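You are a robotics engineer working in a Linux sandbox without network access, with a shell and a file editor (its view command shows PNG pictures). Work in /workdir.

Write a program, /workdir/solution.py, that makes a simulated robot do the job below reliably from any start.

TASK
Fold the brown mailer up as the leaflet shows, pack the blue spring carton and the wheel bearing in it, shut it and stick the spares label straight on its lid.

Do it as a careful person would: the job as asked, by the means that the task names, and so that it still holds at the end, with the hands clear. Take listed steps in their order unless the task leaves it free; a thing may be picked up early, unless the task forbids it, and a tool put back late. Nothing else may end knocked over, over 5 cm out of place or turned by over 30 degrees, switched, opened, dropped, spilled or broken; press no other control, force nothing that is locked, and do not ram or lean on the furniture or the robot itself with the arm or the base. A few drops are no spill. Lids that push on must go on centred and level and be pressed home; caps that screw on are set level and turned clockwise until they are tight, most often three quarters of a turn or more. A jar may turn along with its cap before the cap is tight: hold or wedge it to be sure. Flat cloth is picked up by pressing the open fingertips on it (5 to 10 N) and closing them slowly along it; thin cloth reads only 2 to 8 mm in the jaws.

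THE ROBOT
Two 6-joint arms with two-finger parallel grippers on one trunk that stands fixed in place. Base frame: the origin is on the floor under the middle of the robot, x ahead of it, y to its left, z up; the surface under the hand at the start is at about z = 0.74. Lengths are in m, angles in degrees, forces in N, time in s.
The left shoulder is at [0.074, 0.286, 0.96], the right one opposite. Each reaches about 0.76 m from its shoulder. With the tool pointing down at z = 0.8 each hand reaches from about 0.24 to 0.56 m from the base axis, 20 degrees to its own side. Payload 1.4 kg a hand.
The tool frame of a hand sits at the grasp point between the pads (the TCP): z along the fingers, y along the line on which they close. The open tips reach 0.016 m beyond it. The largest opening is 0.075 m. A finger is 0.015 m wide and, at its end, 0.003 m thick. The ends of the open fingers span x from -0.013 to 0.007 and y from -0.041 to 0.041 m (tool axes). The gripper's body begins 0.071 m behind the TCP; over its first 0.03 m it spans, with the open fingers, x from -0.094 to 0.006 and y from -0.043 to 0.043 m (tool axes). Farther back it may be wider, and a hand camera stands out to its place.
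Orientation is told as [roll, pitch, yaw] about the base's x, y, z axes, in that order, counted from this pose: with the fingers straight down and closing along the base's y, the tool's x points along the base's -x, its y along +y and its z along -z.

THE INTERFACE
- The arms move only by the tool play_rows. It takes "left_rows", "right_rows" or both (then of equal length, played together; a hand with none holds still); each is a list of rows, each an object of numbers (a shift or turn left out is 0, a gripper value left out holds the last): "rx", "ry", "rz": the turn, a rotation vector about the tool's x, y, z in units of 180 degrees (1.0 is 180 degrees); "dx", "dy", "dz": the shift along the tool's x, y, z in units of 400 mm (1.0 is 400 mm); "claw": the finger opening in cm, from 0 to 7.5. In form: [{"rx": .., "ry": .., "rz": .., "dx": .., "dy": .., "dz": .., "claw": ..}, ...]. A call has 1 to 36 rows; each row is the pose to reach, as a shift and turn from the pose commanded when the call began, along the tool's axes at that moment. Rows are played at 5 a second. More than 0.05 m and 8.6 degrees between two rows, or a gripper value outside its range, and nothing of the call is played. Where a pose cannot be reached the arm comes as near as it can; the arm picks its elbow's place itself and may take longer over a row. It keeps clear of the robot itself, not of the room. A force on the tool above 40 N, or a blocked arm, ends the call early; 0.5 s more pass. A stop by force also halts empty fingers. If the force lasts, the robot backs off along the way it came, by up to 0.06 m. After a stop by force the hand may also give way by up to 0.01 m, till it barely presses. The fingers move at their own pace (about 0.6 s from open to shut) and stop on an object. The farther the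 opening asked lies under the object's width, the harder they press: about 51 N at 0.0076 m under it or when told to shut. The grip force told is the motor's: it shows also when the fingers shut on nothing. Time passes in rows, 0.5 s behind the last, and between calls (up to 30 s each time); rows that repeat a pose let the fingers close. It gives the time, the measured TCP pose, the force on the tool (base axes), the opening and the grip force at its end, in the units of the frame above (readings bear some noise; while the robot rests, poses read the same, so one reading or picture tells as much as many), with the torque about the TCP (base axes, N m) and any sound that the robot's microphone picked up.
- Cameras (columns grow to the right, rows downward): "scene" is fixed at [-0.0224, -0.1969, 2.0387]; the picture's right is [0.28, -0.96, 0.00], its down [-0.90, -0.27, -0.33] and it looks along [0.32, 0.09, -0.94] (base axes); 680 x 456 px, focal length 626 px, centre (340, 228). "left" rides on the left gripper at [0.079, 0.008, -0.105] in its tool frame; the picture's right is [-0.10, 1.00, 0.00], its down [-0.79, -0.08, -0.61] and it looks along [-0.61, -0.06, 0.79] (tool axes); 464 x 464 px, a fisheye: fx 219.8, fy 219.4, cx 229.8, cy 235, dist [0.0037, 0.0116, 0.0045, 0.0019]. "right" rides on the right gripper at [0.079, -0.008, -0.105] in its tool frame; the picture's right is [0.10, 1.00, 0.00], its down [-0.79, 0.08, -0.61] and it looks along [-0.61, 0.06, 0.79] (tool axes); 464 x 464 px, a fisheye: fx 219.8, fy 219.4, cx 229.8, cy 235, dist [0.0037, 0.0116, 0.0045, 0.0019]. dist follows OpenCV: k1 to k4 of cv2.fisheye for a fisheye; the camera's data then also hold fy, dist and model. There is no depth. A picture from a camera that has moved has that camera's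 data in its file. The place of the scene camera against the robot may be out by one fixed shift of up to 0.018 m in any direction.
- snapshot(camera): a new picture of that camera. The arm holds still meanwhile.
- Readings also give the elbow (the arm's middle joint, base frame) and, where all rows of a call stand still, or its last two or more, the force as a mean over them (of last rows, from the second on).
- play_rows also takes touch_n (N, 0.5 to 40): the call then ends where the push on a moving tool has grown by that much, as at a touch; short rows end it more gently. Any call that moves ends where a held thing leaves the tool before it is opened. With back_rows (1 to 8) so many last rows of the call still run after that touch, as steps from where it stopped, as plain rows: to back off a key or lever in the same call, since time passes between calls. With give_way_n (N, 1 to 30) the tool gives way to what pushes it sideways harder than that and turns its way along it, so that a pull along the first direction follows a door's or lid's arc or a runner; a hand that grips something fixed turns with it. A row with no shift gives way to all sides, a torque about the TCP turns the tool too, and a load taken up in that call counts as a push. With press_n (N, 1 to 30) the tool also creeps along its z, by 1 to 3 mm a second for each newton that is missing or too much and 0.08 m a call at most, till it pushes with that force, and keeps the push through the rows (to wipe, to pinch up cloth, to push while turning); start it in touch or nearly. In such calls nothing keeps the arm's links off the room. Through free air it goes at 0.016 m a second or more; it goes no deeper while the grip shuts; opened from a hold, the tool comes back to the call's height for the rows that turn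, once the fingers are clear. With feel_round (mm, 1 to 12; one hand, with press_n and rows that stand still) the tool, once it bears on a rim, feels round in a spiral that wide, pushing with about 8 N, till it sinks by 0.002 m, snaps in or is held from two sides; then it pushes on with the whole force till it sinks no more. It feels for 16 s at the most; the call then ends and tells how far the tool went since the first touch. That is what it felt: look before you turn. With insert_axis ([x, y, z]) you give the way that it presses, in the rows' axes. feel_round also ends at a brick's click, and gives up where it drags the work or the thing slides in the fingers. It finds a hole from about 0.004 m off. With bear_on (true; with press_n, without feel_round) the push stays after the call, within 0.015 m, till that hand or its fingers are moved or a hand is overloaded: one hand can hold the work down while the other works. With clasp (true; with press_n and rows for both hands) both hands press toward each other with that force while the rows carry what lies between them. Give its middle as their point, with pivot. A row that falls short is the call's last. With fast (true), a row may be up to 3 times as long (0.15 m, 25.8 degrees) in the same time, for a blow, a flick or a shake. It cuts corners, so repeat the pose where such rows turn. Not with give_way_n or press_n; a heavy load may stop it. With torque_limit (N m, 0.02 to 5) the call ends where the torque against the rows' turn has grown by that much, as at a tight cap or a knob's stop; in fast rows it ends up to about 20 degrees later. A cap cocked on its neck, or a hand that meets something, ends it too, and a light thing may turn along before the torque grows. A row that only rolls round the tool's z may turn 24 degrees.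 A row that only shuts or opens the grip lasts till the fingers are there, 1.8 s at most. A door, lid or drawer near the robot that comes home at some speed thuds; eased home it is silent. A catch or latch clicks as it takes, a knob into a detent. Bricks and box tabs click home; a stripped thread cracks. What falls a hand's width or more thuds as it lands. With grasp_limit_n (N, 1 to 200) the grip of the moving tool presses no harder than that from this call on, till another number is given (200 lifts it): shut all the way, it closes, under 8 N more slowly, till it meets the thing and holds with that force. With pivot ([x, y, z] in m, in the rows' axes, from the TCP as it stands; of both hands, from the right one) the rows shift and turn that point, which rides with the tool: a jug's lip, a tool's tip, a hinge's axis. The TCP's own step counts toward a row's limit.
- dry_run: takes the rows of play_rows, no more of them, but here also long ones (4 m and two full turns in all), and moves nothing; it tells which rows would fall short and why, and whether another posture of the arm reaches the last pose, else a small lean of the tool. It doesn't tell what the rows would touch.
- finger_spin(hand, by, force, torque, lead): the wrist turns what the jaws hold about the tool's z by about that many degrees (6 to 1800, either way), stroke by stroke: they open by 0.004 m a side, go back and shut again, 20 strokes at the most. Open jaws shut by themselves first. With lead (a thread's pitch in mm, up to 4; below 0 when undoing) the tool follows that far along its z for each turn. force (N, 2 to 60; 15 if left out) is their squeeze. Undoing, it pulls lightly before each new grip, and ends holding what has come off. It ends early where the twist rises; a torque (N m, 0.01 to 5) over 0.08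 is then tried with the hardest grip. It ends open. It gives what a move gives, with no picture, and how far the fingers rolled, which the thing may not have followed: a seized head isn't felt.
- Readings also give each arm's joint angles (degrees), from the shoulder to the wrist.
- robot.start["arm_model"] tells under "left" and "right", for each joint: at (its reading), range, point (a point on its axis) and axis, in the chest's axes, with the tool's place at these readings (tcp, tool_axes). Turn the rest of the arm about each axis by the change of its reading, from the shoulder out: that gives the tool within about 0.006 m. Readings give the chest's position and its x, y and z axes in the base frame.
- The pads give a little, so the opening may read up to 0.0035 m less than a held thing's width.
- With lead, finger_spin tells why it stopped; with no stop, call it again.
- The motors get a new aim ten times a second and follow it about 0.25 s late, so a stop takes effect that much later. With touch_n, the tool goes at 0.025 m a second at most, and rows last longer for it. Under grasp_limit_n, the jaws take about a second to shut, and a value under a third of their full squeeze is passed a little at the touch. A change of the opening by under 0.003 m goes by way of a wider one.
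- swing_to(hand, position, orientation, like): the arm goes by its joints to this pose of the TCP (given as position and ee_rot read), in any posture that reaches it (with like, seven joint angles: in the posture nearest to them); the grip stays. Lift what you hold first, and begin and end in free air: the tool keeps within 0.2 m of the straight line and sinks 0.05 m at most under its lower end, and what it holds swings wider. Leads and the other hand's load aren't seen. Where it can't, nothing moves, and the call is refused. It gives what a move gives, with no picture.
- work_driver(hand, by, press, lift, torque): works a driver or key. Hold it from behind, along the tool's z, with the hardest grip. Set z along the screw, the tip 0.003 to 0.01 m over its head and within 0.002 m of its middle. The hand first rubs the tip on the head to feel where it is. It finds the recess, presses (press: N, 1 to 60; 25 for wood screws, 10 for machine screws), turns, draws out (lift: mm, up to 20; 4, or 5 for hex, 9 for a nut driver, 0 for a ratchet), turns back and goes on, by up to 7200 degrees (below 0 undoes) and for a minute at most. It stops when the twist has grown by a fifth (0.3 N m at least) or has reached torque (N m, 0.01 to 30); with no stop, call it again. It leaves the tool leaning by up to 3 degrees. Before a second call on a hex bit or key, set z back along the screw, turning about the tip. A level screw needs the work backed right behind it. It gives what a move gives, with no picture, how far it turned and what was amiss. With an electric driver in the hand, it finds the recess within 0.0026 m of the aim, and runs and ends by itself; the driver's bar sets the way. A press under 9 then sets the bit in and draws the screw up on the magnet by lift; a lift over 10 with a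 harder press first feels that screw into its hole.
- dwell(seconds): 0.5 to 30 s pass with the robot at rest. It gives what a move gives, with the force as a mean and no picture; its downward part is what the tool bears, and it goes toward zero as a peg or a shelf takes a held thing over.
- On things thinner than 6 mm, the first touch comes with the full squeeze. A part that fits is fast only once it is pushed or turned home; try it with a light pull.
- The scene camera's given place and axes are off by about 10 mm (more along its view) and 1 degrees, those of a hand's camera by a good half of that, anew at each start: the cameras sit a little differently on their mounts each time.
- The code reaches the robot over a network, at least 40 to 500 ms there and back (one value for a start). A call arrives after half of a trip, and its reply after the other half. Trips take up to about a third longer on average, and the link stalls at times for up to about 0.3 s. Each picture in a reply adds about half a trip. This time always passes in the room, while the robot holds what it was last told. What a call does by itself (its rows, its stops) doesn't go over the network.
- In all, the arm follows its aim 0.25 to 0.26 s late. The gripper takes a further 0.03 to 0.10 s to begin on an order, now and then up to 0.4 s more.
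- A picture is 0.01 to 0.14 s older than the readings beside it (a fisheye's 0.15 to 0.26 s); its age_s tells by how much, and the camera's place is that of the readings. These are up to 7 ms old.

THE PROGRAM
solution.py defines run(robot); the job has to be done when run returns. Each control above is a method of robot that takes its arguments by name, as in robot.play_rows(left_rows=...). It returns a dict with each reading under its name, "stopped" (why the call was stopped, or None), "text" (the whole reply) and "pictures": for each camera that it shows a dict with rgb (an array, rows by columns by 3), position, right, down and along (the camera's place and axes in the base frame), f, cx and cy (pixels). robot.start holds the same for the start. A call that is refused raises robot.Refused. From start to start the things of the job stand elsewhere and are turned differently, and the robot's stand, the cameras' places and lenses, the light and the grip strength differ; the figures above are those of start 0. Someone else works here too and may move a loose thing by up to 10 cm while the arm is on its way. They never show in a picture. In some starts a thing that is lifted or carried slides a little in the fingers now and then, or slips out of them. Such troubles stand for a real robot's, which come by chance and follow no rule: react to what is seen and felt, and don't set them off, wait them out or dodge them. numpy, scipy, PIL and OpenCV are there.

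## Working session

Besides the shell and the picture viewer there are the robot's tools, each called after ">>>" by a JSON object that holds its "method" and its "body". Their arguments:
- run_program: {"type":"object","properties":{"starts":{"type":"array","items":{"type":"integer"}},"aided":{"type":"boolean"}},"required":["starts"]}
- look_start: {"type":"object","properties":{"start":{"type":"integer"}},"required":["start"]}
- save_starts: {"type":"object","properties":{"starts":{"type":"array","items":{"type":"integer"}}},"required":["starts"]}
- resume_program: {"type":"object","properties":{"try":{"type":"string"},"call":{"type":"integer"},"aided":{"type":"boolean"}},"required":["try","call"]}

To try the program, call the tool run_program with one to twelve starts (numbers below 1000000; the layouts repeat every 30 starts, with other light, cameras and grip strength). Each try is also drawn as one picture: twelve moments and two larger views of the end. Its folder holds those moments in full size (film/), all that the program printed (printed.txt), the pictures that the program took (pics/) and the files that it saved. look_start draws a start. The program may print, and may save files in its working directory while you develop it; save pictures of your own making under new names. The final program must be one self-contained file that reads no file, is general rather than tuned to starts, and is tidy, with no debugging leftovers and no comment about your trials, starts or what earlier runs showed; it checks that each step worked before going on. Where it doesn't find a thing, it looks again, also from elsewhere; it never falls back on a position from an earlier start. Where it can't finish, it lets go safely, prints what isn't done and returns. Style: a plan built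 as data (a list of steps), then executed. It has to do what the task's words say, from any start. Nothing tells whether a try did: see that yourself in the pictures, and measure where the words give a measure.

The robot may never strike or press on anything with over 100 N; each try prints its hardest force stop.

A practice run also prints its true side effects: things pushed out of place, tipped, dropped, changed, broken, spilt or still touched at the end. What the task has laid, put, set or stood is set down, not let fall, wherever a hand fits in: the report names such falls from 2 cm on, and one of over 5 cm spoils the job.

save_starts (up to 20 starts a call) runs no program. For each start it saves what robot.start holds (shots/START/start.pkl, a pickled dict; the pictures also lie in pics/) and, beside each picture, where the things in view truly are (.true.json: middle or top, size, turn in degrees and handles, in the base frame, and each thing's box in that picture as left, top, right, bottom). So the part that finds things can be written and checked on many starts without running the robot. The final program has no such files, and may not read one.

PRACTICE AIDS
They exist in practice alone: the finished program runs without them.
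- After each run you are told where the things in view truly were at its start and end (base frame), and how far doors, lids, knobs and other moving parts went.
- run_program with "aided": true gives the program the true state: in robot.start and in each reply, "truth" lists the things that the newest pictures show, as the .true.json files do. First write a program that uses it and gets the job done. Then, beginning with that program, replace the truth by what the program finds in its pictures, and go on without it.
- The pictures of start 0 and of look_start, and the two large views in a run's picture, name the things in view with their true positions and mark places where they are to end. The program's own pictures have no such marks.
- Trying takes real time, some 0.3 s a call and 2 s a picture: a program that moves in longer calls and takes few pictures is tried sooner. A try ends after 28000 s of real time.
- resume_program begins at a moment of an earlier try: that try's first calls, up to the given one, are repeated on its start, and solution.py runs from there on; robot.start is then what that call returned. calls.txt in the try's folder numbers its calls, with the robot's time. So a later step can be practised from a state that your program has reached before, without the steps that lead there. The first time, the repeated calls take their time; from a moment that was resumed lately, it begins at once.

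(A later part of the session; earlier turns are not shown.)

```bash
cd /workdir && wc -l src/*.py && cp -r src old/src_069b && cat src/plan.py src/main.py
```

```text
    65 src/clear.py
   332 src/close.py
   236 src/core.py
    64 src/exp.py
    91 src/find.py
    54 src/flat0.py
   290 src/job.py
   162 src/lab.py
   112 src/mailer.py
     4 src/main.py
   334 src/moves.py
   203 src/moves0.py
   321 src/opening.py
    90 src/plan.py
   177 src/push.py
     1 src/res.py
   248 src/rig.py
    50 src/rig0.py
   166 src/sight.py
   279 src/spots.py
    46 src/tips.py
   165 src/world.py
    51 src/x0.py
    28 src/x1.py
    15 src/x10.py
    40 src/x11.py
    63 src/x12.py
    70 src/x13.py
    64 src/x14.py
    51 src/x15.py
    21 src/x16.py
    33 src/x17.py
    28 src/x2.py
    54 src/x3.py
    74 src/x4.py
    41 src/x5.py
    63 src/x6.py
    23 src/x7.py
    24 src/x8.py
    30 src/x9.py
    39 src/y1.py
     3 src/y2.py
     6 src/y3.py
     6 src/y4.py
    11 src/z1.py
     5 src/z2.py
    17 src/z3.py
    17 src/z4.py
    10 src/z5.py
    11 src/z6.py
     7 src/z7.py
  4395 total


# -------------------------------------------------------------------- the plan

Step = namedtuple("Step", "words action check panels", defaults=[()])
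TRIES = 4

ASIDE = [Step(f"get the {name} out of the way", (Job.put_aside, name), (Job.is_aside, name)) for name in ITEMS]
PRESENT = Step("bring the mailer to where it can be shut", (Job.present_for_packing,), (Job.is_at, "packing"))


def folding(words, action, panel, angle, *others):
    """A step that is done once a panel stands at this angle at least."""
    return Step(words, action, (Job.stands, panel, angle), (panel, *others))


def side_stage(side):
    wall = f"{side} outer wall"
    return [Step(f"bring the {side} side within reach", (Job.present, side), (Job.is_at, side)),
            *(folding(f"fold the {side} {end} ear in", (Job.fold_ear, side, end), f"{side} {end} ear", 75) for end in ("front", "back")),
            folding(f"crease the {side} side", (Job.crease_side, side), wall, 12),
            Step(f"roll the {side} wall over the ears", (Job.roll_side, side), (Job.is_rolled, side), [wall]),
            Step(f"click the {side} wall's tabs home", (Job.latch_side, side), (Job.is_finished, side), [wall])]


# Each stage is a list of steps. After a mishap its steps are gone through again, and those whose check holds are skipped.
PLAN = [
    [Step("find the things", (Job.survey,), (Job.has_station,))],
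    [*ASIDE,
     Step("push the blank within reach", (Job.push_blank,), (Job.within_reach,)),
     Step("pick the tuck flap up", (Job.pick_up, "tuck flap", "left"), (Job.has_handle,), ["tuck flap"]),
     Step("draw the blank to where there is room", (Job.drag,), (Job.is_at_station,), ["tuck flap"]),
     folding("pick the front wall up", (Job.pick_up, "front wall", *SIDES), "front wall", RAISED),
     folding("stand the front wall up", (Job.raise_front,), "front wall", 80),
     folding("stand the back wall up", (Job.raise_back,), "back wall", 73, "lid", "tuck flap")],
    [*ASIDE, *side_stage("right")],
    side_stage("left"),
    [PRESENT,
     *(Step(f"pack the {name}", (Job.pack, name), (Job.is_packed, name)) for name in ITEMS),
     Step("see that both lie in the mailer", (Job.inspect_contents,), (Job.is_finished, "carton"))],
    [PRESENT,
     folding("fold the lid's left wing in", (Job.fold_wing, "left"), "left lid wing", 84),
     folding("bend the tuck flap", (Job.bend_flap,), "tuck flap", 42),
     folding("fold the lid's right wing in", (Job.fold_wing, "right"), "right lid wing", 84)],
    [folding("shut the lid", (Job.shut,), "lid", 84, "tuck flap")],
    [Step("take the label", (Job.take_label,), (Job.has_label,)),
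     Step("lay the label on the lid", (Job.lay_label,), (Job.is_finished, "label")),
     Step("press the label down", (Job.press_label,), (Job.is_finished, "pressing")),
     Step("see that the label sits straight", (Job.inspect_label,), (Job.is_finished, "inspection"))],
]


def perform(job, step):
    """Do a step unless it is done; once more if it didn't take."""
    (action, *arguments), (check, *conditions) = step.action, step.check
    for _ in range(2):
        if check(job, *conditions):
            return
        print(step.words)
        action(job, *arguments)
    if not check(job, *conditions):
        raise Fail("it didn't take")


def complete(job, stage):
    """Work through a stage, beginning anew after a mishap; gives the steps that are left undone."""
    left, mishaps = stage, []
    while mishaps.count(left[0]) < TRIES and len(mishaps) < 3 * TRIES:
        try:
            if mishaps:
                job.recover(left[0].panels)
            for number, step in enumerate(stage):
                left = stage[number:]
                perform(job, step)
            return []
        except (Fail, job.robot.Refused) as trouble:
            print(f"Trouble while trying to {left[0].words}: {trouble}")
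            mishaps.append(left[0])
    return left


def execute(job, plan):
    for number, stage in enumerate(plan):
        left = complete(job, stage)
        if left:
            with suppress(Fail, job.robot.Refused):
                job.clear_hands()
            print("Not done:", "; ".join(step.words for step in chain(left, *plan[number + 1:])))
            return
    print("The mailer is packed, shut and labelled.")


def run(robot):
    execute(Job(robot), PLAN)
```

```bash
cd /workdir && cat src/job.py
```

```text
# ----------------------------------------------------------- folding the tray

SIDE_PLACES = {"right": [(x, y, yaw) for y in (0.16, 0.18, 0.13, 0.2) for x in (0.42, 0.4, 0.44) for yaw in (-90, -84, -97)],
               "left": [(x, y, yaw) for y in (0.04, 0.07, 0.01, 0.1) for x in (0.42, 0.44, 0.4) for yaw in (-88, -82, -95)]}
HOLDS = {"right": Stance("left", "tuck flap", -1, 30, 35, 45), "left": Stance("right", "right outer wall", -1, -38, -20)}
FRONT_HOLDS = [Stance("left", "front wall", -1, pitch, along) for along in (-55, -35) for pitch in (-35, -25, -45)]
PRISING_TILTS = (-4.3, -5.8, -3.0, -7.0)
TILT_SPINS = (0, 14, 26)
BACK_WAYS = [(Stance("left", "tuck flap", 1, pitch, along), slant) for along in (-30, -15, 0) for pitch in (-38, -33)
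             for slant in ((0, -32, 40), (10, -36, 40))]
TILT, HAND_OVER, WALL_BEND, EAR_BEND = 48.0, 95.0, 148.0, 167.0


def arc_lag(wall):
    return float(np.interp(wall, (0, 40, HAND_OVER, WALL_BEND), (LOWEST, 20, 4, 0)))


class Tray(Opening):
    """Standing the four walls up and locking them."""

    def stands(self, name, least):
        return self.world.fold(name) >= least

    def pick_up(self, name, *sides):
        """Raise a flat flap far enough for the fingers to take it."""
        stance = need(self.pick_up_way(self.world.box(), name, sides), f"no hand can get at the {name}")
        self.park(other(stance.side))
        tilts = cycle(PRISING_TILTS)
        tilt = next(tilts)
        for attempt in range(6):
            if self.stands(name, 7.5):
                self.scoop(stance)
            elif not self.prise(stance, tilt, min(17 + 2 * attempt, 22)):
                tilt = next(tilts)
            self.inspect(stance.side, name)
            if self.stands(name, RAISED):
                return

    def drag(self):
        """Draw the blank to its station by the tuck flap."""
        stance, path = need(self.drag_way(self.world.box(), self.station), "the tuck flap is out of reach")
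        self.park("right")
        site, _ = self.grasp(stance)
        there = Site(self.station, stance)
        self.move("left", [Site(raised(p, 3), stance).on(50) for p in (site.box, *path)] + [there.on(80), there.on(45)], 0.015, 5)
        self.world.put_box(*self.station[:2, 3], heading(self.station), 0.008, 3)
        self.release(there, 45)
        self.expect({stance.name: 38}, 4)
        self.find_mailer("left")

    def front_way(self, box, least=0.002):
        def judge(stance, least):
            return self.margin(stance.side, Site(box, stance).bend_path(LOWEST, WALL_BEND), None, least)

        return self.choose(self.stances("front wall", (-25, -15, -32), (0, 30, -30)), judge, 0.018, least)

    def front_margin(self, box, least):
        """The room for what is left to do on the front wall, with the mailer at this place."""
        room = (1.0, "")
        if not self.stands("front wall", 82):
            self.front_way(box, least)
            room = self.chosen
        if not self.stands("front wall", RAISED):
            self.pick_up_way(box, "front wall", SIDES, 0.015, least)
            room = min(room, self.chosen)
        return room

    def raise_front(self):
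        """Bend the front wall far over and wait, so that it springs back to upright."""
        stance = need(self.front_way(self.world.box()), "no hand can get at the front wall")
        self.park(other(stance.side))
        site, angle = self.grasp(stance)
        self.bend(site, angle, WALL_BEND)
        self.dwell(30)
        self.bend(site, WALL_BEND, UPRIGHT, 1)
        self.release(site, UPRIGHT)
        self.expect({"front wall": UPRIGHT, "left front ear": -8, "right front ear": -8}, 4)
        self.world.loosen_box(0.004, 1.5)
        self.park(stance.side)
        self.inspect("scene", "front wall")

    def back_way(self, box, least=0.002):
        return self.choose(BACK_WAYS, lambda way, least: self.back_margin(box, *way, least), 0.015, least), self.chosen

    def back_margin(self, box, stance, slant, least):
        """The room for swinging the back wall up, with the mailer at this place."""
        state = {"front wall": UPRIGHT}
        swing = [Site(box, stance).on(LOWEST, 74)] + [handle(box, stance, a, lag=arc_lag(a)) for a in steps(0, WALL_BEND, 37)]
        finger = assuming([floor_finger(box, *slant, 3, 9), floor_finger(box, *slant, 75)],
                          {**state, "back wall": HAND_OVER - 5, "lid": 7, "tuck flap": 5})
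        return self.worst(least, lambda: self.margin("left", assuming(swing, state), None, least), lambda: self.margin(
            "right", finger, self.balls_at("left", handle(box, stance, HAND_OVER, lag=arc_lag(HAND_OVER))), least))

    def raise_back(self):
        """Swing the lid over by its tuck flap, while the other hand keeps the floor down at first."""
        def arc(wall, along=0.0, across=0.0):
            cos, sin = cos_sin(wall)
            return handle(self.held_box, stance, wall, (along * cos - across * sin, along * sin + across * cos), arc_lag(wall))

        def finger(height, press=0.0):
            return floor_finger(self.world.box(), *slant, height, press)

        stance, slant = need(self.back_way(self.world.box())[0], "there is no room to raise the back wall")
        self.park("right")
        if self.stands("back wall", 12):
            self.seize(stance, LOWEST)
        else:
            self.bend(*self.grasp(stance), LOWEST, 1)
        first = max(self.world.fold("back wall"), 0)
        self.go("right", finger(75))
        self.look("right")
        self.move("right", [finger(16)], 0.015)
        self.look("right")
        self.move("right", [finger(3), finger(3, 9)], 0.005, 2.5)
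        self.move("left", [arc(a, 1.5, 1.5) for a in steps(first, HAND_OVER - 8, 6)] + [arc(HAND_OVER, -7, 1.8)], 0.015, rest=2)
        self.check_hold()
        self.expect({"back wall": HAND_OVER - 5, "lid": 7, "tuck flap": 5}, 4)
        self.move("right", [finger(3), finger(16), finger(75)], 0.02, rest=0)
        self.park("right")
        self.move("left", [arc(a, np.interp(a, (100, WALL_BEND), (-6, -1.5)), 1.4) for a in steps(HAND_OVER + 4, WALL_BEND, 6)], 0.015)
        self.check_hold()
        self.dwell(30)
        self.leave_back_wall()

    def leave_back_wall(self):
        """Let the back wall come upright, bend the tuck flap to where it is handy, and let go."""
        box, stance = self.held_box, self.holder
        self.move("left", [handle(box, stance, a, (0, -1.5), np.interp(a, (86, WALL_BEND), (20, 0))) for a in steps(WALL_BEND, 86, 6)], 0.02)
        self.move("left", [handle(box, stance, 86, (0, -7), lag) for lag in (20, 35, 50, 68)], 0.012, rest=4)
        self.move("left", [handle(box, stance, 85, (0, -7), 42), handle(box, stance, 85, lag=42)], 0.015)
        self.move("left", [self.shifted("left", 0, 0, 36), self.shifted("left", 0, 45)], 0.012)
        self.holder = None
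        self.expect({"back wall": 81, "lid": 2, "tuck flap": 33, "left back ear": -1, "right back ear": -1}, 5)
        self.world.loosen_box(0.005, 2)
        self.park("left")
        self.inspect("scene", "back wall")

    def side_margin(self, side, box, least):
        """The room for the work on one side, with the mailer at this place."""
        stance, ears = HOLDS[side], {f"{side} front ear": 88, f"{side} back ear": 88}
        state = {"back wall": UPRIGHT, "lid": 0, "tuck flap": 45}
        mate = self.balls_at(stance.side, holding(box, stance))
        return self.worst(
            least, lambda: self.fits([box]), lambda: self.margin(stance.side, [holding(box, stance, 6)], None, least),
            lambda: max(self.tilt_margin(side, box, spin, least) for spin in TILT_SPINS),
            lambda: self.margin(side, self.sweep_path(box, f"{side} back ear", STICKS["back ear"][0], EAR_BEND, state), mate, least),
            lambda: self.margin(side, self.sweep_path(box, f"{side} front ear", STICKS["front ear"][0], EAR_BEND, state), None, least),
            lambda: self.margin(side, assuming(Roll(box, side).outline(), {**state, **ears}), mate, least))

    def tilt_margin(self, side, box, spin, least):
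        box = box @ frame(turn(UP, -SIGN[side] * spin))
        spots = assuming([holding(tipped(box, side, TILT), HOLDS[side])], {f"{side} outer wall": TILT})
        return min(self.fits([box]), self.margin(HOLDS[side].side, spots, None, least))

    def front_hold(self, goal):
        """How the left hand can take the front wall, slide the mailer to the goal and hold it there."""
        def judge(stance, least):
            spots = [Site(box, stance).on(UPRIGHT, 74, claw=SCOOP_GAP), holding(box, stance, 6), holding(blend(box, goal, 0.5), stance)]
            return self.margin("left", spots + [holding(goal, stance, 9)], None, least)

        box = self.world.box()
        return need(self.choose(FRONT_HOLDS, judge, 0.008, -0.004), "the left hand can't get at the front wall")

    def present(self, side):
        """Slide the mailer to where the hands can work on one of its sides."""
        goal = need(self.choose([placed(*p) for p in SIDE_PLACES[side]], lambda box, least: self.side_margin(side, box, least), 0.0105, 0),
                    f"there is no room to fold the {side} side")
        self.hold(self.front_hold(goal) if side == "right" else HOLDS[side])
        self.shift_box(goal)
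        self.places[side] = goal

    def fold_ear(self, side, end):
        if (side, end) == ("right", "front"):
            self.hold(self.front_hold(self.world.box()))
            self.hold_down(9)
        else:
            self.hold(HOLDS[side])
        self.sweep(side, f"{side} {end} ear", STICKS[f"{end} ear"][0], EAR_BEND, 1.4)

    def crease_side(self, side):
        """Tip the mailer over onto a side flap, which then stays raised enough for a finger."""
        self.hold(HOLDS[side])
        self.park(side)
        stance, box = self.holder, self.held_box
        spin = self.choose(TILT_SPINS, lambda spin, least: self.tilt_margin(side, box, spin, least), 0.012, -1)
        turned = box @ frame(turn(UP, -SIGN[side] * spin))
        spots = [holding(box, stance), holding(turned, stance)] + [holding(tipped(turned, side, a), stance) for a in steps(0, TILT, 10)]
        for spot in spots[2:]:
            spot.force = -2.5 * UP
        self.move(stance.side, spots, 0.02, rest=6)
        self.move(stance.side, spots[::-1], 0.02, rest=0)
        self.expect({f"{side} outer wall": settled(TILT - 5)}, 6)
        self.world.loosen_box(0.005, 2)
        self.steady()

    def roll_side(self, side):
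        """Stand a side wall up, roll it over the ears and pinch it till its tabs catch in the floor."""
        self.hold(HOLDS[side])
        self.hold_down(7, 86)
        curled = self.curl(side) > 45
        roll = self.straddle_side(side) if curled else self.lift_side(side)
        self.insist(side, roll.down(1 if curled else 3), 0.01, 4, rest=1)
        for _ in range(3):
            if self.pinch_side(side, roll):
                break
        self.insist(side, roll.leaving(), 0.015, rest=0, grasp_limit_n=200)
        self.expect(dict(zip(roll.names, (*ROLLED, 90, 90))), 2)
        self.inspect(side, roll.names[0])

    def curl(self, side):
        return self.world.fold(f"{side} wall top") + self.world.fold(f"{side} inner wall")

    def is_rolled(self, side):
        return self.stands(f"{side} outer wall", 80) and self.curl(side) > 160

    def lift_side(self, side):
        """Push a straight side flap upright from below, then bend its upper half over with the upper finger."""
        name, self.clicks = f"{side} outer wall", 0
        self.arrive(side, lambda: Roll(self.world.box(), side).under(self.world.fold(name), self.world.fold(name), 152, 0))
        roll, flap = Roll(self.world.box(), side), self.world.fold(name)
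        if flap < 10:
            raise Fail(f"the {name} lies too flat")
        low = max(flap - 9, 4)
        self.move(side, [roll.under(low, flap, 142, 0), roll.under(low, flap, 118, 0), roll.under(flap + 10, flap)], 0.012)
        self.move(side, [roll.under(a, flap) for a in steps(flap + 10, 70, 12)], 0.012)
        self.move(side, roll.opening(), 0.012, rest=2)
        self.hold_down(7, 91)
        self.insist(side, roll.over(), 0.01, rest=1)
        return roll

    def straddle_side(self, side):
        """Take a side flap that has sprung open again between the open fingers, and push it upright."""
        name = f"{side} outer wall"
        self.arrive(side, lambda: Roll(self.world.box(), side).behind(self.world.fold(name), 55))
        roll = Roll(self.world.box(), side)
        self.hold_down(7, 91)
        self.insist(side, [roll.behind(a) for a in steps(self.world.fold(name), 80, 12)] + roll.over()[-1:], 0.01, rest=1)
        return roll

    def pinch_side(self, side, roll):
        """Pinch a rolled wall flat, then push it down in a lighter grip, so that its tabs catch; tells whether it went flat."""
        rise = np.clip(PINCH_HEIGHT - 1000 * (carry(self.tool(side), (0.004, 0, TIP))[2] - TABLE), -2, 8)
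        self.insist(side, roll.shutting(rise)[:-1], 0.01, grasp_limit_n=45)
        self.insist(side, roll.shutting(rise)[-1:], 0.01, rest=9)
        if not self.holds_wall(side):
            return False
        width, slack, pushes = 1000 * self.gap(side), -0.2, 0
        self.insist(side, [roll.seating(rise, None, (3, -7))], 0.006, rest=2)
        self.insist(side, [roll.seating(rise, width + 4.5, (3, -7))], rest=3, grasp_limit_n=12)
        for _ in range(7):
            if self.clicks >= 2 or pushes == 3:
                break
            self.insist(side, [roll.seating(rise, width + 4.5)], 0.01, rest=2)
            self.insist(side, [roll.seating(rise, width + slack)], rest=7)
            loose, tight = 1000 * self.gap(side) > width + 1.0, self.squeeze(side) > 18
            slack += 0.3 * (tight - loose)
            if not loose and not tight:
                pushes += 1
                self.insist(side, [roll.seating(rise, None, (1.5, -10 - 0.5 * self.squeeze(side)))], 0.005, rest=3)
        self.insist(side, [roll.seating(rise, 17, (0, -3))], 0.01, rest=4)
        return True

    def latch_side(self, side):
        """Press on top of a rolled wall till both its tabs have clicked home; while they don't, pinch it anew."""
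        for attempt in range(4):
            if attempt:
                self.inspect(side, f"{side} outer wall")
                self.roll_side(side)
            if self.clicks < 2 and self.is_rolled(side):
                self.press_wall(side)
            if self.clicks >= 2:
                self.finished.add(side)
                self.expect({**dict(zip(side_panels(side), (*ROLLED, 90, 90))), "front wall": 87}, 0.7)
                self.world.locked.update(side_panels(side), ["front wall"])
                return
        raise Fail("no click was heard")

    def press_wall(self, side):
        self.hold(HOLDS[side])
        roll = Roll(self.world.box(), side)
        if apart(self.tool(side), roll.topping(20).pose)[0] > 0.06:
            self.arrive(side, lambda: Roll(self.world.box(), side).topping(30))
            roll = Roll(self.world.box(), side)
        self.move(side, [roll.topping(20), roll.topping(12)], 0.02, rest=3)
        for press in (7, 10):
            if self.clicks < 2:
                self.move(side, [roll.topping(0), roll.topping(0, press)], 0.005, rest=3)
        self.move(side, [roll.topping(0), roll.topping(30)], 0.015)
```

```bash
cd /workdir && cat src/close.py
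```

```text
# ---------------------------------------------- packing, shutting and labelling

PACKING_PLACES = [(x, y, yaw) for y in (0.03, 0.01, 0.055) for x in (0.425, 0.41, 0.44) for yaw in (-87, -83, -91)]
SHUTTING, PROPPING = Stance("right", "back wall", -1, -38, 0), Stance("left", "back wall", -1, 39, -10)
WING_BEND, OVER_WALL = 170.0, 92.0
DABS = ((-8, 24), (0, 2), (0, -17), (0, -36), (-20, -36), (20, -36), (20, 36), (-20, 36))
LABEL_LEANS = ((54, 52), (46, 52), (46, 44), (54, 44), (54, 36), (36, 52), (36, 44), (36, 36))
DAB_YAWS = {"left": (-20, -45, 10), "right": (195, 220, 165)}
SHUT = {"back wall": 90, "lid": 90, "tuck flap": 88, "left lid wing": 90, "right lid wing": 90}

LabelWay = namedtuple("LabelWay", "stance take lay yaw")


def lid_hold(side, lag):
    """The tuck flap taken from one side, which leaves the other side's wing free."""
    return Stance(side, "tuck flap", SIGN[side], 56, 52, lag)


def packed_pose(box, name, yaw, across):
    """Where an item lies in the mailer, when the hand that has it in this grip points toward the lid."""
    return box @ frame(turn(UP, 90 - yaw), (across, 0.005, CARD + ITEMS[name][2] / 2))


class Job(Tray):
    """Filling the mailer, shutting it and sticking the label on."""

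    def closing_margin(self, box, least):
        """The room for all that follows the side walls, with the mailer at this place."""
        def wing(side):
            stance = lid_hold(other(side), 33 if side == "left" else settled(FLAP_BEND))
            spots = [holding(box, stance, 6), handle(box, stance, back=55, claw=56)]
            spots = spots + self.flap_path(box, stance)[-1:] if side == "left" else assuming(spots, {"left lid wing": UPRIGHT})
            return self.worst(least, lambda: self.margin(stance.side, spots, None, least), lambda: self.wing_way(box, side, stance, least)[1])

        wings = {f"{side} lid wing": UPRIGHT for side in SIDES}
        shutting = assuming([straddling(box, SHUTTING, *state) for state in ((86, 2, 52, 56, 100, 18), (89, 27, 80, 56, 100), (90, 38, 88), (90, 70, 110))]
                            + [on_lid(box, SHUTTING, 90, 90, 66, 0, 8)], wings)
        propping = assuming([backing(box, PROPPING, 22, 45), backing(box, PROPPING, 14, 0, 8)], shutting[1].folds)
        packing = [Spot(packed_pose(box, name, 0, PACKED[name]) @ grip_on(name, 0, PACK_PITCH), claw=0.047, box=box) for name in ITEMS]
        return self.worst(least, lambda: self.fits([box]), lambda: (self.on_table(box[:3, 3]) - 0.06, "table's edge"),
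                          lambda: min(self.reach("left", spot)[0] for spot in packing),
                          lambda: self.margin("right", [holding(box, HOLDS["left"], 6), *shutting], None, least),
                          lambda: self.margin("left", propping, self.balls_at("right", shutting[1]), least),
                          lambda: wing("left"), lambda: wing("right"), lambda: self.label_way(box, least)[1])

    def present_for_packing(self):
        with self.without(*ITEMS):
            goal = need(self.choose([placed(*p) for p in PACKING_PLACES], self.closing_margin, 0.008, -0.008),
                        "there is no room to shut the mailer")
        self.hold(HOLDS["left"])
        self.shift_box(goal)
        self.let_go()
        self.park("right")
        self.places["packing"] = goal

    def is_packed(self, name):
        """Whether an item lies on the mailer's floor, clear of where the wings and the tuck flap go."""
        outline = carry(inverse(self.world.box()) @ self.things[name].pose, LOOKS[name].parts[0][0])
        return (np.abs(outline[:, :2] - (0, 0.004)) < (0.069, 0.054)).all()

    def pack(self, name):
        def goal(height=0.0, aside=0.0, ahead=0.0):
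            return packed_pose(self.world.box() @ frame(None, np.array([aside, ahead, height]) / 1000), name, grip[0], across)

        def clearance(across):
            middle = packed_pose(box, name, 0, across)[None, :3, 3]
            return min([0.036] + [self.things[item].distance(middle)[0] for item in inside])

        box, inside = self.world.box(), [item for item in ITEMS if item != name and self.is_packed(item)]
        across = max((PACKED[name], -PACKED[name], 0.04, -0.04), key=clearance)
        with self.without(*inside):
            grip = self.grip_for(name, (PACK_PITCH,), lambda yaw: [packed_pose(box, name, yaw, across)])
        if grip is None:
            self.move_aside(name)
            return
        outside = (np.abs(carry(inverse(box), self.things[name].pose[:3, 3])[:2]) > (0.09, 0.056)).any()
        self.park("right")
        self.take(name, grip_on(name, *grip))
        if outside:
            self.bring(goal(CARRY_HEIGHT, -160 - 1000 * across, -35))
            self.move("left", [Spot(goal(OVER_WALL, aside, -42) @ self.load.grip) for aside in (-160 - 1000 * across, 0)], rest=2)
            self.check_load()
            self.find_mailer("left")
            if np.greater(apart(box, self.world.box()), (0.028, 15)).any():
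                raise Fail("the mailer has moved")
            self.move("left", [Spot(goal(*way) @ self.load.grip) for way in ((OVER_WALL - 8, 0, -20), (68, 0, -6))], 0.015, rest=0)
        self.set_down(goal())
        self.move("left", [self.shifted("left", 25), Spot(goal(85, 0, -40) @ grip_on(name, *grip))], 0.015)
        self.things[name] = Block(name, goal())
        if not self.see(name, self.look("left")):
            self.search(name)

    def inspect_contents(self):
        """See from above that both items lie in the mailer; from then on they go with it."""
        self.park("left")
        shot = self.look("scene")
        for name in ITEMS:
            self.see(name, shot)
            if not self.is_packed(name):
                raise Fail(f"the {name} isn't in the mailer")
        self.finished.update(ITEMS)
        self.things = {name: thing for name, thing in self.things.items() if name not in ITEMS}

    def wing_way(self, box, side, stance, least=-1.0):
        def judge(stick, least):
            return self.margin(side, self.sweep_path(box, f"{side} lid wing", stick, WING_BEND), mate, least)

        mate = self.balls_at(stance.side, holding(box, stance))
        return self.choose(STICKS["lid wing"], judge, 0.017, least), self.chosen

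    def fold_wing(self, side):
        self.hold(lid_hold(other(side), self.world.fold("tuck flap")))
        self.sweep(side, f"{side} lid wing", self.wing_way(self.world.box(), side, self.holder)[0], WING_BEND, 2.6, 20)

    def flap_path(self, box, stance):
        return [handle(box, stance, UPRIGHT, (0, -6), lag, np.interp(lag, (40, FLAP_BEND), (0, -14))) for lag in steps(stance.lag, FLAP_BEND, 8)]

    def bend_flap(self):
        """Bend the tuck flap over, so that it stays about half way."""
        self.hold(lid_hold("right", self.world.fold("tuck flap")))
        self.park("left")
        self.move("right", self.flap_path(self.held_box, self.holder), 0.015, rest=4)
        self.check_hold()
        self.holder = self.holder._replace(lag=settled(FLAP_BEND))
        self.move("right", [handle(self.held_box, self.holder, UPRIGHT, (0, -6), lid=8)], 0.015)
        self.let_go()
        self.inspect("right", "tuck flap")

    def lid_state(self):
        return [self.world.fold(name) for name in LID_PANELS]

    def touched_flap(self):
        """Where the right hand's front fingertip lies on the tuck flap: how far from its crease, and at which angle."""
        corner, along = lid_corner(*self.lid_state()[:2])
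        _, y, z = 1000 * carry(inverse(self.world.box()) @ self.tool("right"), (0.004, self.gap("right") / 2, TIP))
        touch = (y - 56.5 + 1j * z - corner) / along
        return abs(touch), np.angle(touch, True) + 5

    def guide(self, lead, *states):
        """Take the lid and its tuck flap through these states with the right hand, and see where they have got to."""
        lead = self.trace("right", [straddling(self.world.box(), SHUTTING, *state, rest=self.lid_rest) for state in states], lead)
        self.expect({"back wall": states[-1][0]}, 2)
        self.expect({"lid": states[-1][1] - 2}, 5)
        self.expect({"tuck flap": self.touched_flap()[1]}, 6)
        self.world.loosen_box(0.004, 1.5)
        shot = self.look("right", touching=True)
        self.expect({"tuck flap": self.touched_flap()[1]}, 3)
        self.fit(shot, True)
        if shot.fit.share < 0.6 or (self.touched_flap()[0] < 22 and not self.stands("tuck flap", 90)):
            self.give_up_lid("the tuck flap doesn't follow the finger")
        return lead

    def give_up_lid(self, trouble):
        """Leave the lid and its flap to spring back."""
        self.expect({"lid": max(settled(self.world.fold("lid") + 8), self.lid_rest), "tuck flap": 52}, 8)
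        raise Fail(trouble)

    def shut(self):
        """Lower the lid with one fingertip on it and one on its tuck flap, curling the flap in behind the front wall."""
        if self.holder:
            self.let_go()
        self.park("left")
        self.find_mailer()
        ajar = self.stands("lid", 25)
        if ajar:
            self.prop_back()
        self.arrive("right", lambda: straddling(self.world.box(), SHUTTING, *self.lid_state(), 56, 100, 18))
        _, self.lid_rest, flap = state = self.lid_state()
        lead = self.trace("right", [straddling(self.world.box(), SHUTTING, *state, 56, 100, off, self.lid_rest) for off in (10, 6)])
        lids = np.clip(self.lid_rest * np.array([1.4, 1.62, 1.7, 1.68, 1.52]), (7, 14, 27, 38, 46), (58, 62, 63, 62, 57))
        lead = self.guide(lead, (*state, 56, 100, 2), *((89, lid, max(bent, flap), 56, 100) for lid, bent in zip(lids, (62, 72, 80))))
        if not ajar:
            self.prop_back()
        lead, lid = self.guide(lead, (90, lids[3], 88)), lids[4]
        lead, flap = self.guide(lead, (90, lid, 97)), 110
        for _ in range(12):
            lead = self.guide(lead, (90, lid - 1, flap), (90, lid + 1, flap))
            curled = self.stands("tuck flap", 106)
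            if curled and self.stands("lid", 68):
                return self.press_lid(lead)
            flap = min(flap + 4 * (not self.stands("tuck flap", 109)) - 5 * self.stands("tuck flap", 120), 124)
            lid = min(lid + (8 if lid < 60 else 5), 76) if curled else min(lid, 52)
        self.give_up_lid("the tuck flap doesn't curl in")

    def prop_back(self):
        """Stand the left hand behind the mailer, so that it can't slide away."""
        self.arrive("left", lambda: backing(self.world.box(), PROPPING, 22, 45))
        box = self.world.box()
        self.move("left", [backing(box, PROPPING, 12, 14)], 0.012, rest=0)
        lead = self.trace("left", [backing(box, PROPPING, 0, 11)] * 3)
        self.trace("left", [backing(box, PROPPING, 0, 0, 8)], lead * (0.5, 0.5, 0))

    def press_lid(self, lead):
        """Let the tuck flap go and press the lid home with the back fingertip."""
        box = self.world.box()
        ways = ((72, 110, 50), (76, 100, 58), (82, 92, 64), (88, 90, 66))
        self.trace("right", [on_lid(box, SHUTTING, *way, 0, 3.5) for way in ways], lead * UP)
        self.move("right", [on_lid(box, SHUTTING, 90, 90, 66, 0, 8)], 0.006, 3, 4)
        self.move("right", [on_lid(box, SHUTTING, 90, 90, 66), on_lid(box, SHUTTING, 90, 95, 66, 75)], 0.012, rest=2)
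        self.move("left", [backing(box, PROPPING), backing(box, PROPPING, 12, 12), backing(box, PROPPING, 22, 70)], 0.015)
        self.expect({"back wall": 90, "lid": 90, "tuck flap": 88}, 3)
        self.world.loosen_box(0.005, 1.5)
        self.inspect("right", "lid")
        for side in SIDES:
            self.park(side)
        if self.inspect("scene", "lid").fit.share < 0.82:
            self.give_up_lid("the mailer doesn't look shut")

    def label_way(self, box, least=0.002):
        """How one hand can both take the label and lay it on the mailer, and how the other one dabs it."""
        def on_box(spots):
            for spot in spots:
                spot.box = box
            return assuming(spots, SHUT)

        @cache
        def taking(stance, lean):
            return (1.0, "") if self.label else self.margin(stance.side, Tab(self.things["feeder"].pose, stance).taking(lean), None, least)

        @cache
        def laying(stance, lean):
            return self.margin(stance.side, on_box(Tab(goal, stance).laying(lean)), None, least)

        def judge(way, least):
            side = way.stance.side
            dabs = on_box([dabbing(goal, way.yaw, *DABS[0], height, 5 * (height == 0)) for height in (0, 25)])
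            lying = on_box(Tab(goal, way.stance).laying(way.lay))[2:]
            return self.worst(least, lambda: (0.001 if way.stance.along else 1.0, "corner grip"),
                              lambda: taking(way.stance, way.take), lambda: laying(way.stance, way.lay),
                              lambda: self.margin(other(side), dabs, self.balls_at(side, lying[0]), least),
                              lambda: self.margin(side, lying[1:], self.balls_at(other(side), dabs[0]), least))

        goal = box @ frame(None, LABEL_PLACE)
        stances = [self.label] if self.label else [*self.stances("label", (0, 15, -15, 30, -30, 45, -45, 60, -60), sides=SIDES[::-1]),
                                                   *self.stances("label", (58, 65, 72), (20,)), *self.stances("label", (-58, -65), (-20,))]
        ways = [LabelWay(stance, *leans, yaw) for leans in LABEL_LEANS for stance in stances for yaw in DAB_YAWS[other(stance.side)]]
        return self.choose(ways, judge, 0.008, least), self.chosen

    def label_goal(self):
        return self.world.box() @ frame(None, LABEL_PLACE)

    def has_label(self):
        return self.label is not None or "label" in self.finished

    def take_label(self):
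        """Pinch the label's free end and pull it off the feeder."""
        def spots():
            return Tab(self.things["feeder"].pose, way.stance).taking(way.take)

        way = need(self.label_way(self.world.box(), -0.008)[0], "no hand can carry the label to the lid")
        side = way.stance.side
        self.park(other(side))
        self.arrive(side, lambda: spots()[0], "feeder")
        self.move(side, spots()[1:2], 0.015, rest=2)
        shot = self.look(side)
        if shot.pose[2, 3] > self.things["feeder"].pose[2, 3] + 0.05:
            self.see("feeder", shot)
        self.trace(side, spots()[3:4], self.trace(side, spots()[1:3]))
        self.move(side, spots()[4:5], rest=5, grasp_limit_n=200)
        self.move(side, spots()[5:], 0.008)
        self.label = way.stance
        self.go(side, Tab(self.label_goal(), way.stance).laying(way.lay)[0])
        shot = self.look("scene")
        if sample(shot.evidence("dark"), shot.project(carry(self.things["feeder"].pose, disc(0.02, 0)))[None]).mean() < -0.4:
            self.label = None

    def dab(self, side, yaw, place, stay=False):
        """Press the shut fingers on a point of the lid, given from the middle of the label's place."""
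        def spot(height, press=0.0):
            return dabbing(self.label_goal(), yaw, *place, height, press)

        if apart(self.tool(side), spot(0).pose)[0] > 0.1:
            self.arrive(side, lambda: spot(35))
        self.move(side, [spot(14)], 0.012, rest=0)
        self.move(side, [spot(0), spot(0, 5)], 0.005, rest=2)
        if not stay:
            self.move(side, [spot(0), spot(14)], 0.012, rest=0)

    def lay_label(self):
        """Lay the label on the lid and pin it with the other hand; while it lies askew, peel it off and lay it anew."""
        def spots():
            return Tab(self.label_goal() @ correction, way.stance).laying(way.lay)

        way, correction = need(self.label_way(self.world.box(), -0.015)[0], "no hand can lay the label on the lid"), frame()
        side, mate = way.stance.side, other(way.stance.side)
        for attempt in range(3):
            self.arrive(side, lambda: spots()[0])
            way_down = spots()
            self.trace(side, way_down[2:3], self.trace(side, way_down[1:2] * 3))
            found = locate(self.look("scene"), LOOKS["label's far half"], self.label_goal(), 0.025)
            if attempt == 2 or found.agreement < 0.7 or self.is_straight(found.pose):
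                break
            correction = inverse(found.pose) @ self.label_goal() @ correction
            self.dab(mate, way.yaw, (SIGN[mate] * 45, 24), stay=True)
            self.move(side, way_down[1::-1], 0.006)
            self.move(mate, [self.shifted(mate, 30)], 0.012)
            self.park(mate)
            self.world.loosen_box(0.003, 1.5)
        self.dab(mate, way.yaw, DABS[0], stay=True)
        self.insist(side, way_down[3:4], rest=4)
        self.label = None
        self.finished.add("label")
        self.insist(side, way_down[4:], 0.006, rest=0)
        self.move(mate, [self.shifted(mate, 20)], 0.012, rest=0)
        self.park(side)
        self.world.loosen_box(0.003, 1.5)

    def is_straight(self, label):
        off = inverse(self.label_goal()) @ label
        return np.less(np.abs((*off[:2, 3], heading(off))), (0.011, 0.007, 4.5)).all()

    def press_label(self):
        """Dab the whole label down, from its middle outward."""
        def judge(way, least):
            return self.margin(way[0], [dabbing(self.label_goal(), way[1], *place, 0, 5) for place in DABS], None, least)

        self.look("scene")
        sides = sorted(SIDES, key=lambda side: apart(self.tool(side), self.label_goal())[0])
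        side, yaw = self.choose([(side, yaw) for side in sides for yaw in DAB_YAWS[side]], judge, 0.012, -1)
        self.park(other(side))
        for place in DABS[1:]:
            self.dab(side, yaw, place)
        self.move(side, [self.shifted(side, 30)])
        self.park(side)
        self.finished.add("pressing")

    def inspect_label(self):
        found = locate(self.look("scene"), LOOKS["label"], self.label_goal(), 0.03)
        if found.agreement > 0.7 and self.is_straight(found.pose):
            self.finished.add("inspection")
```

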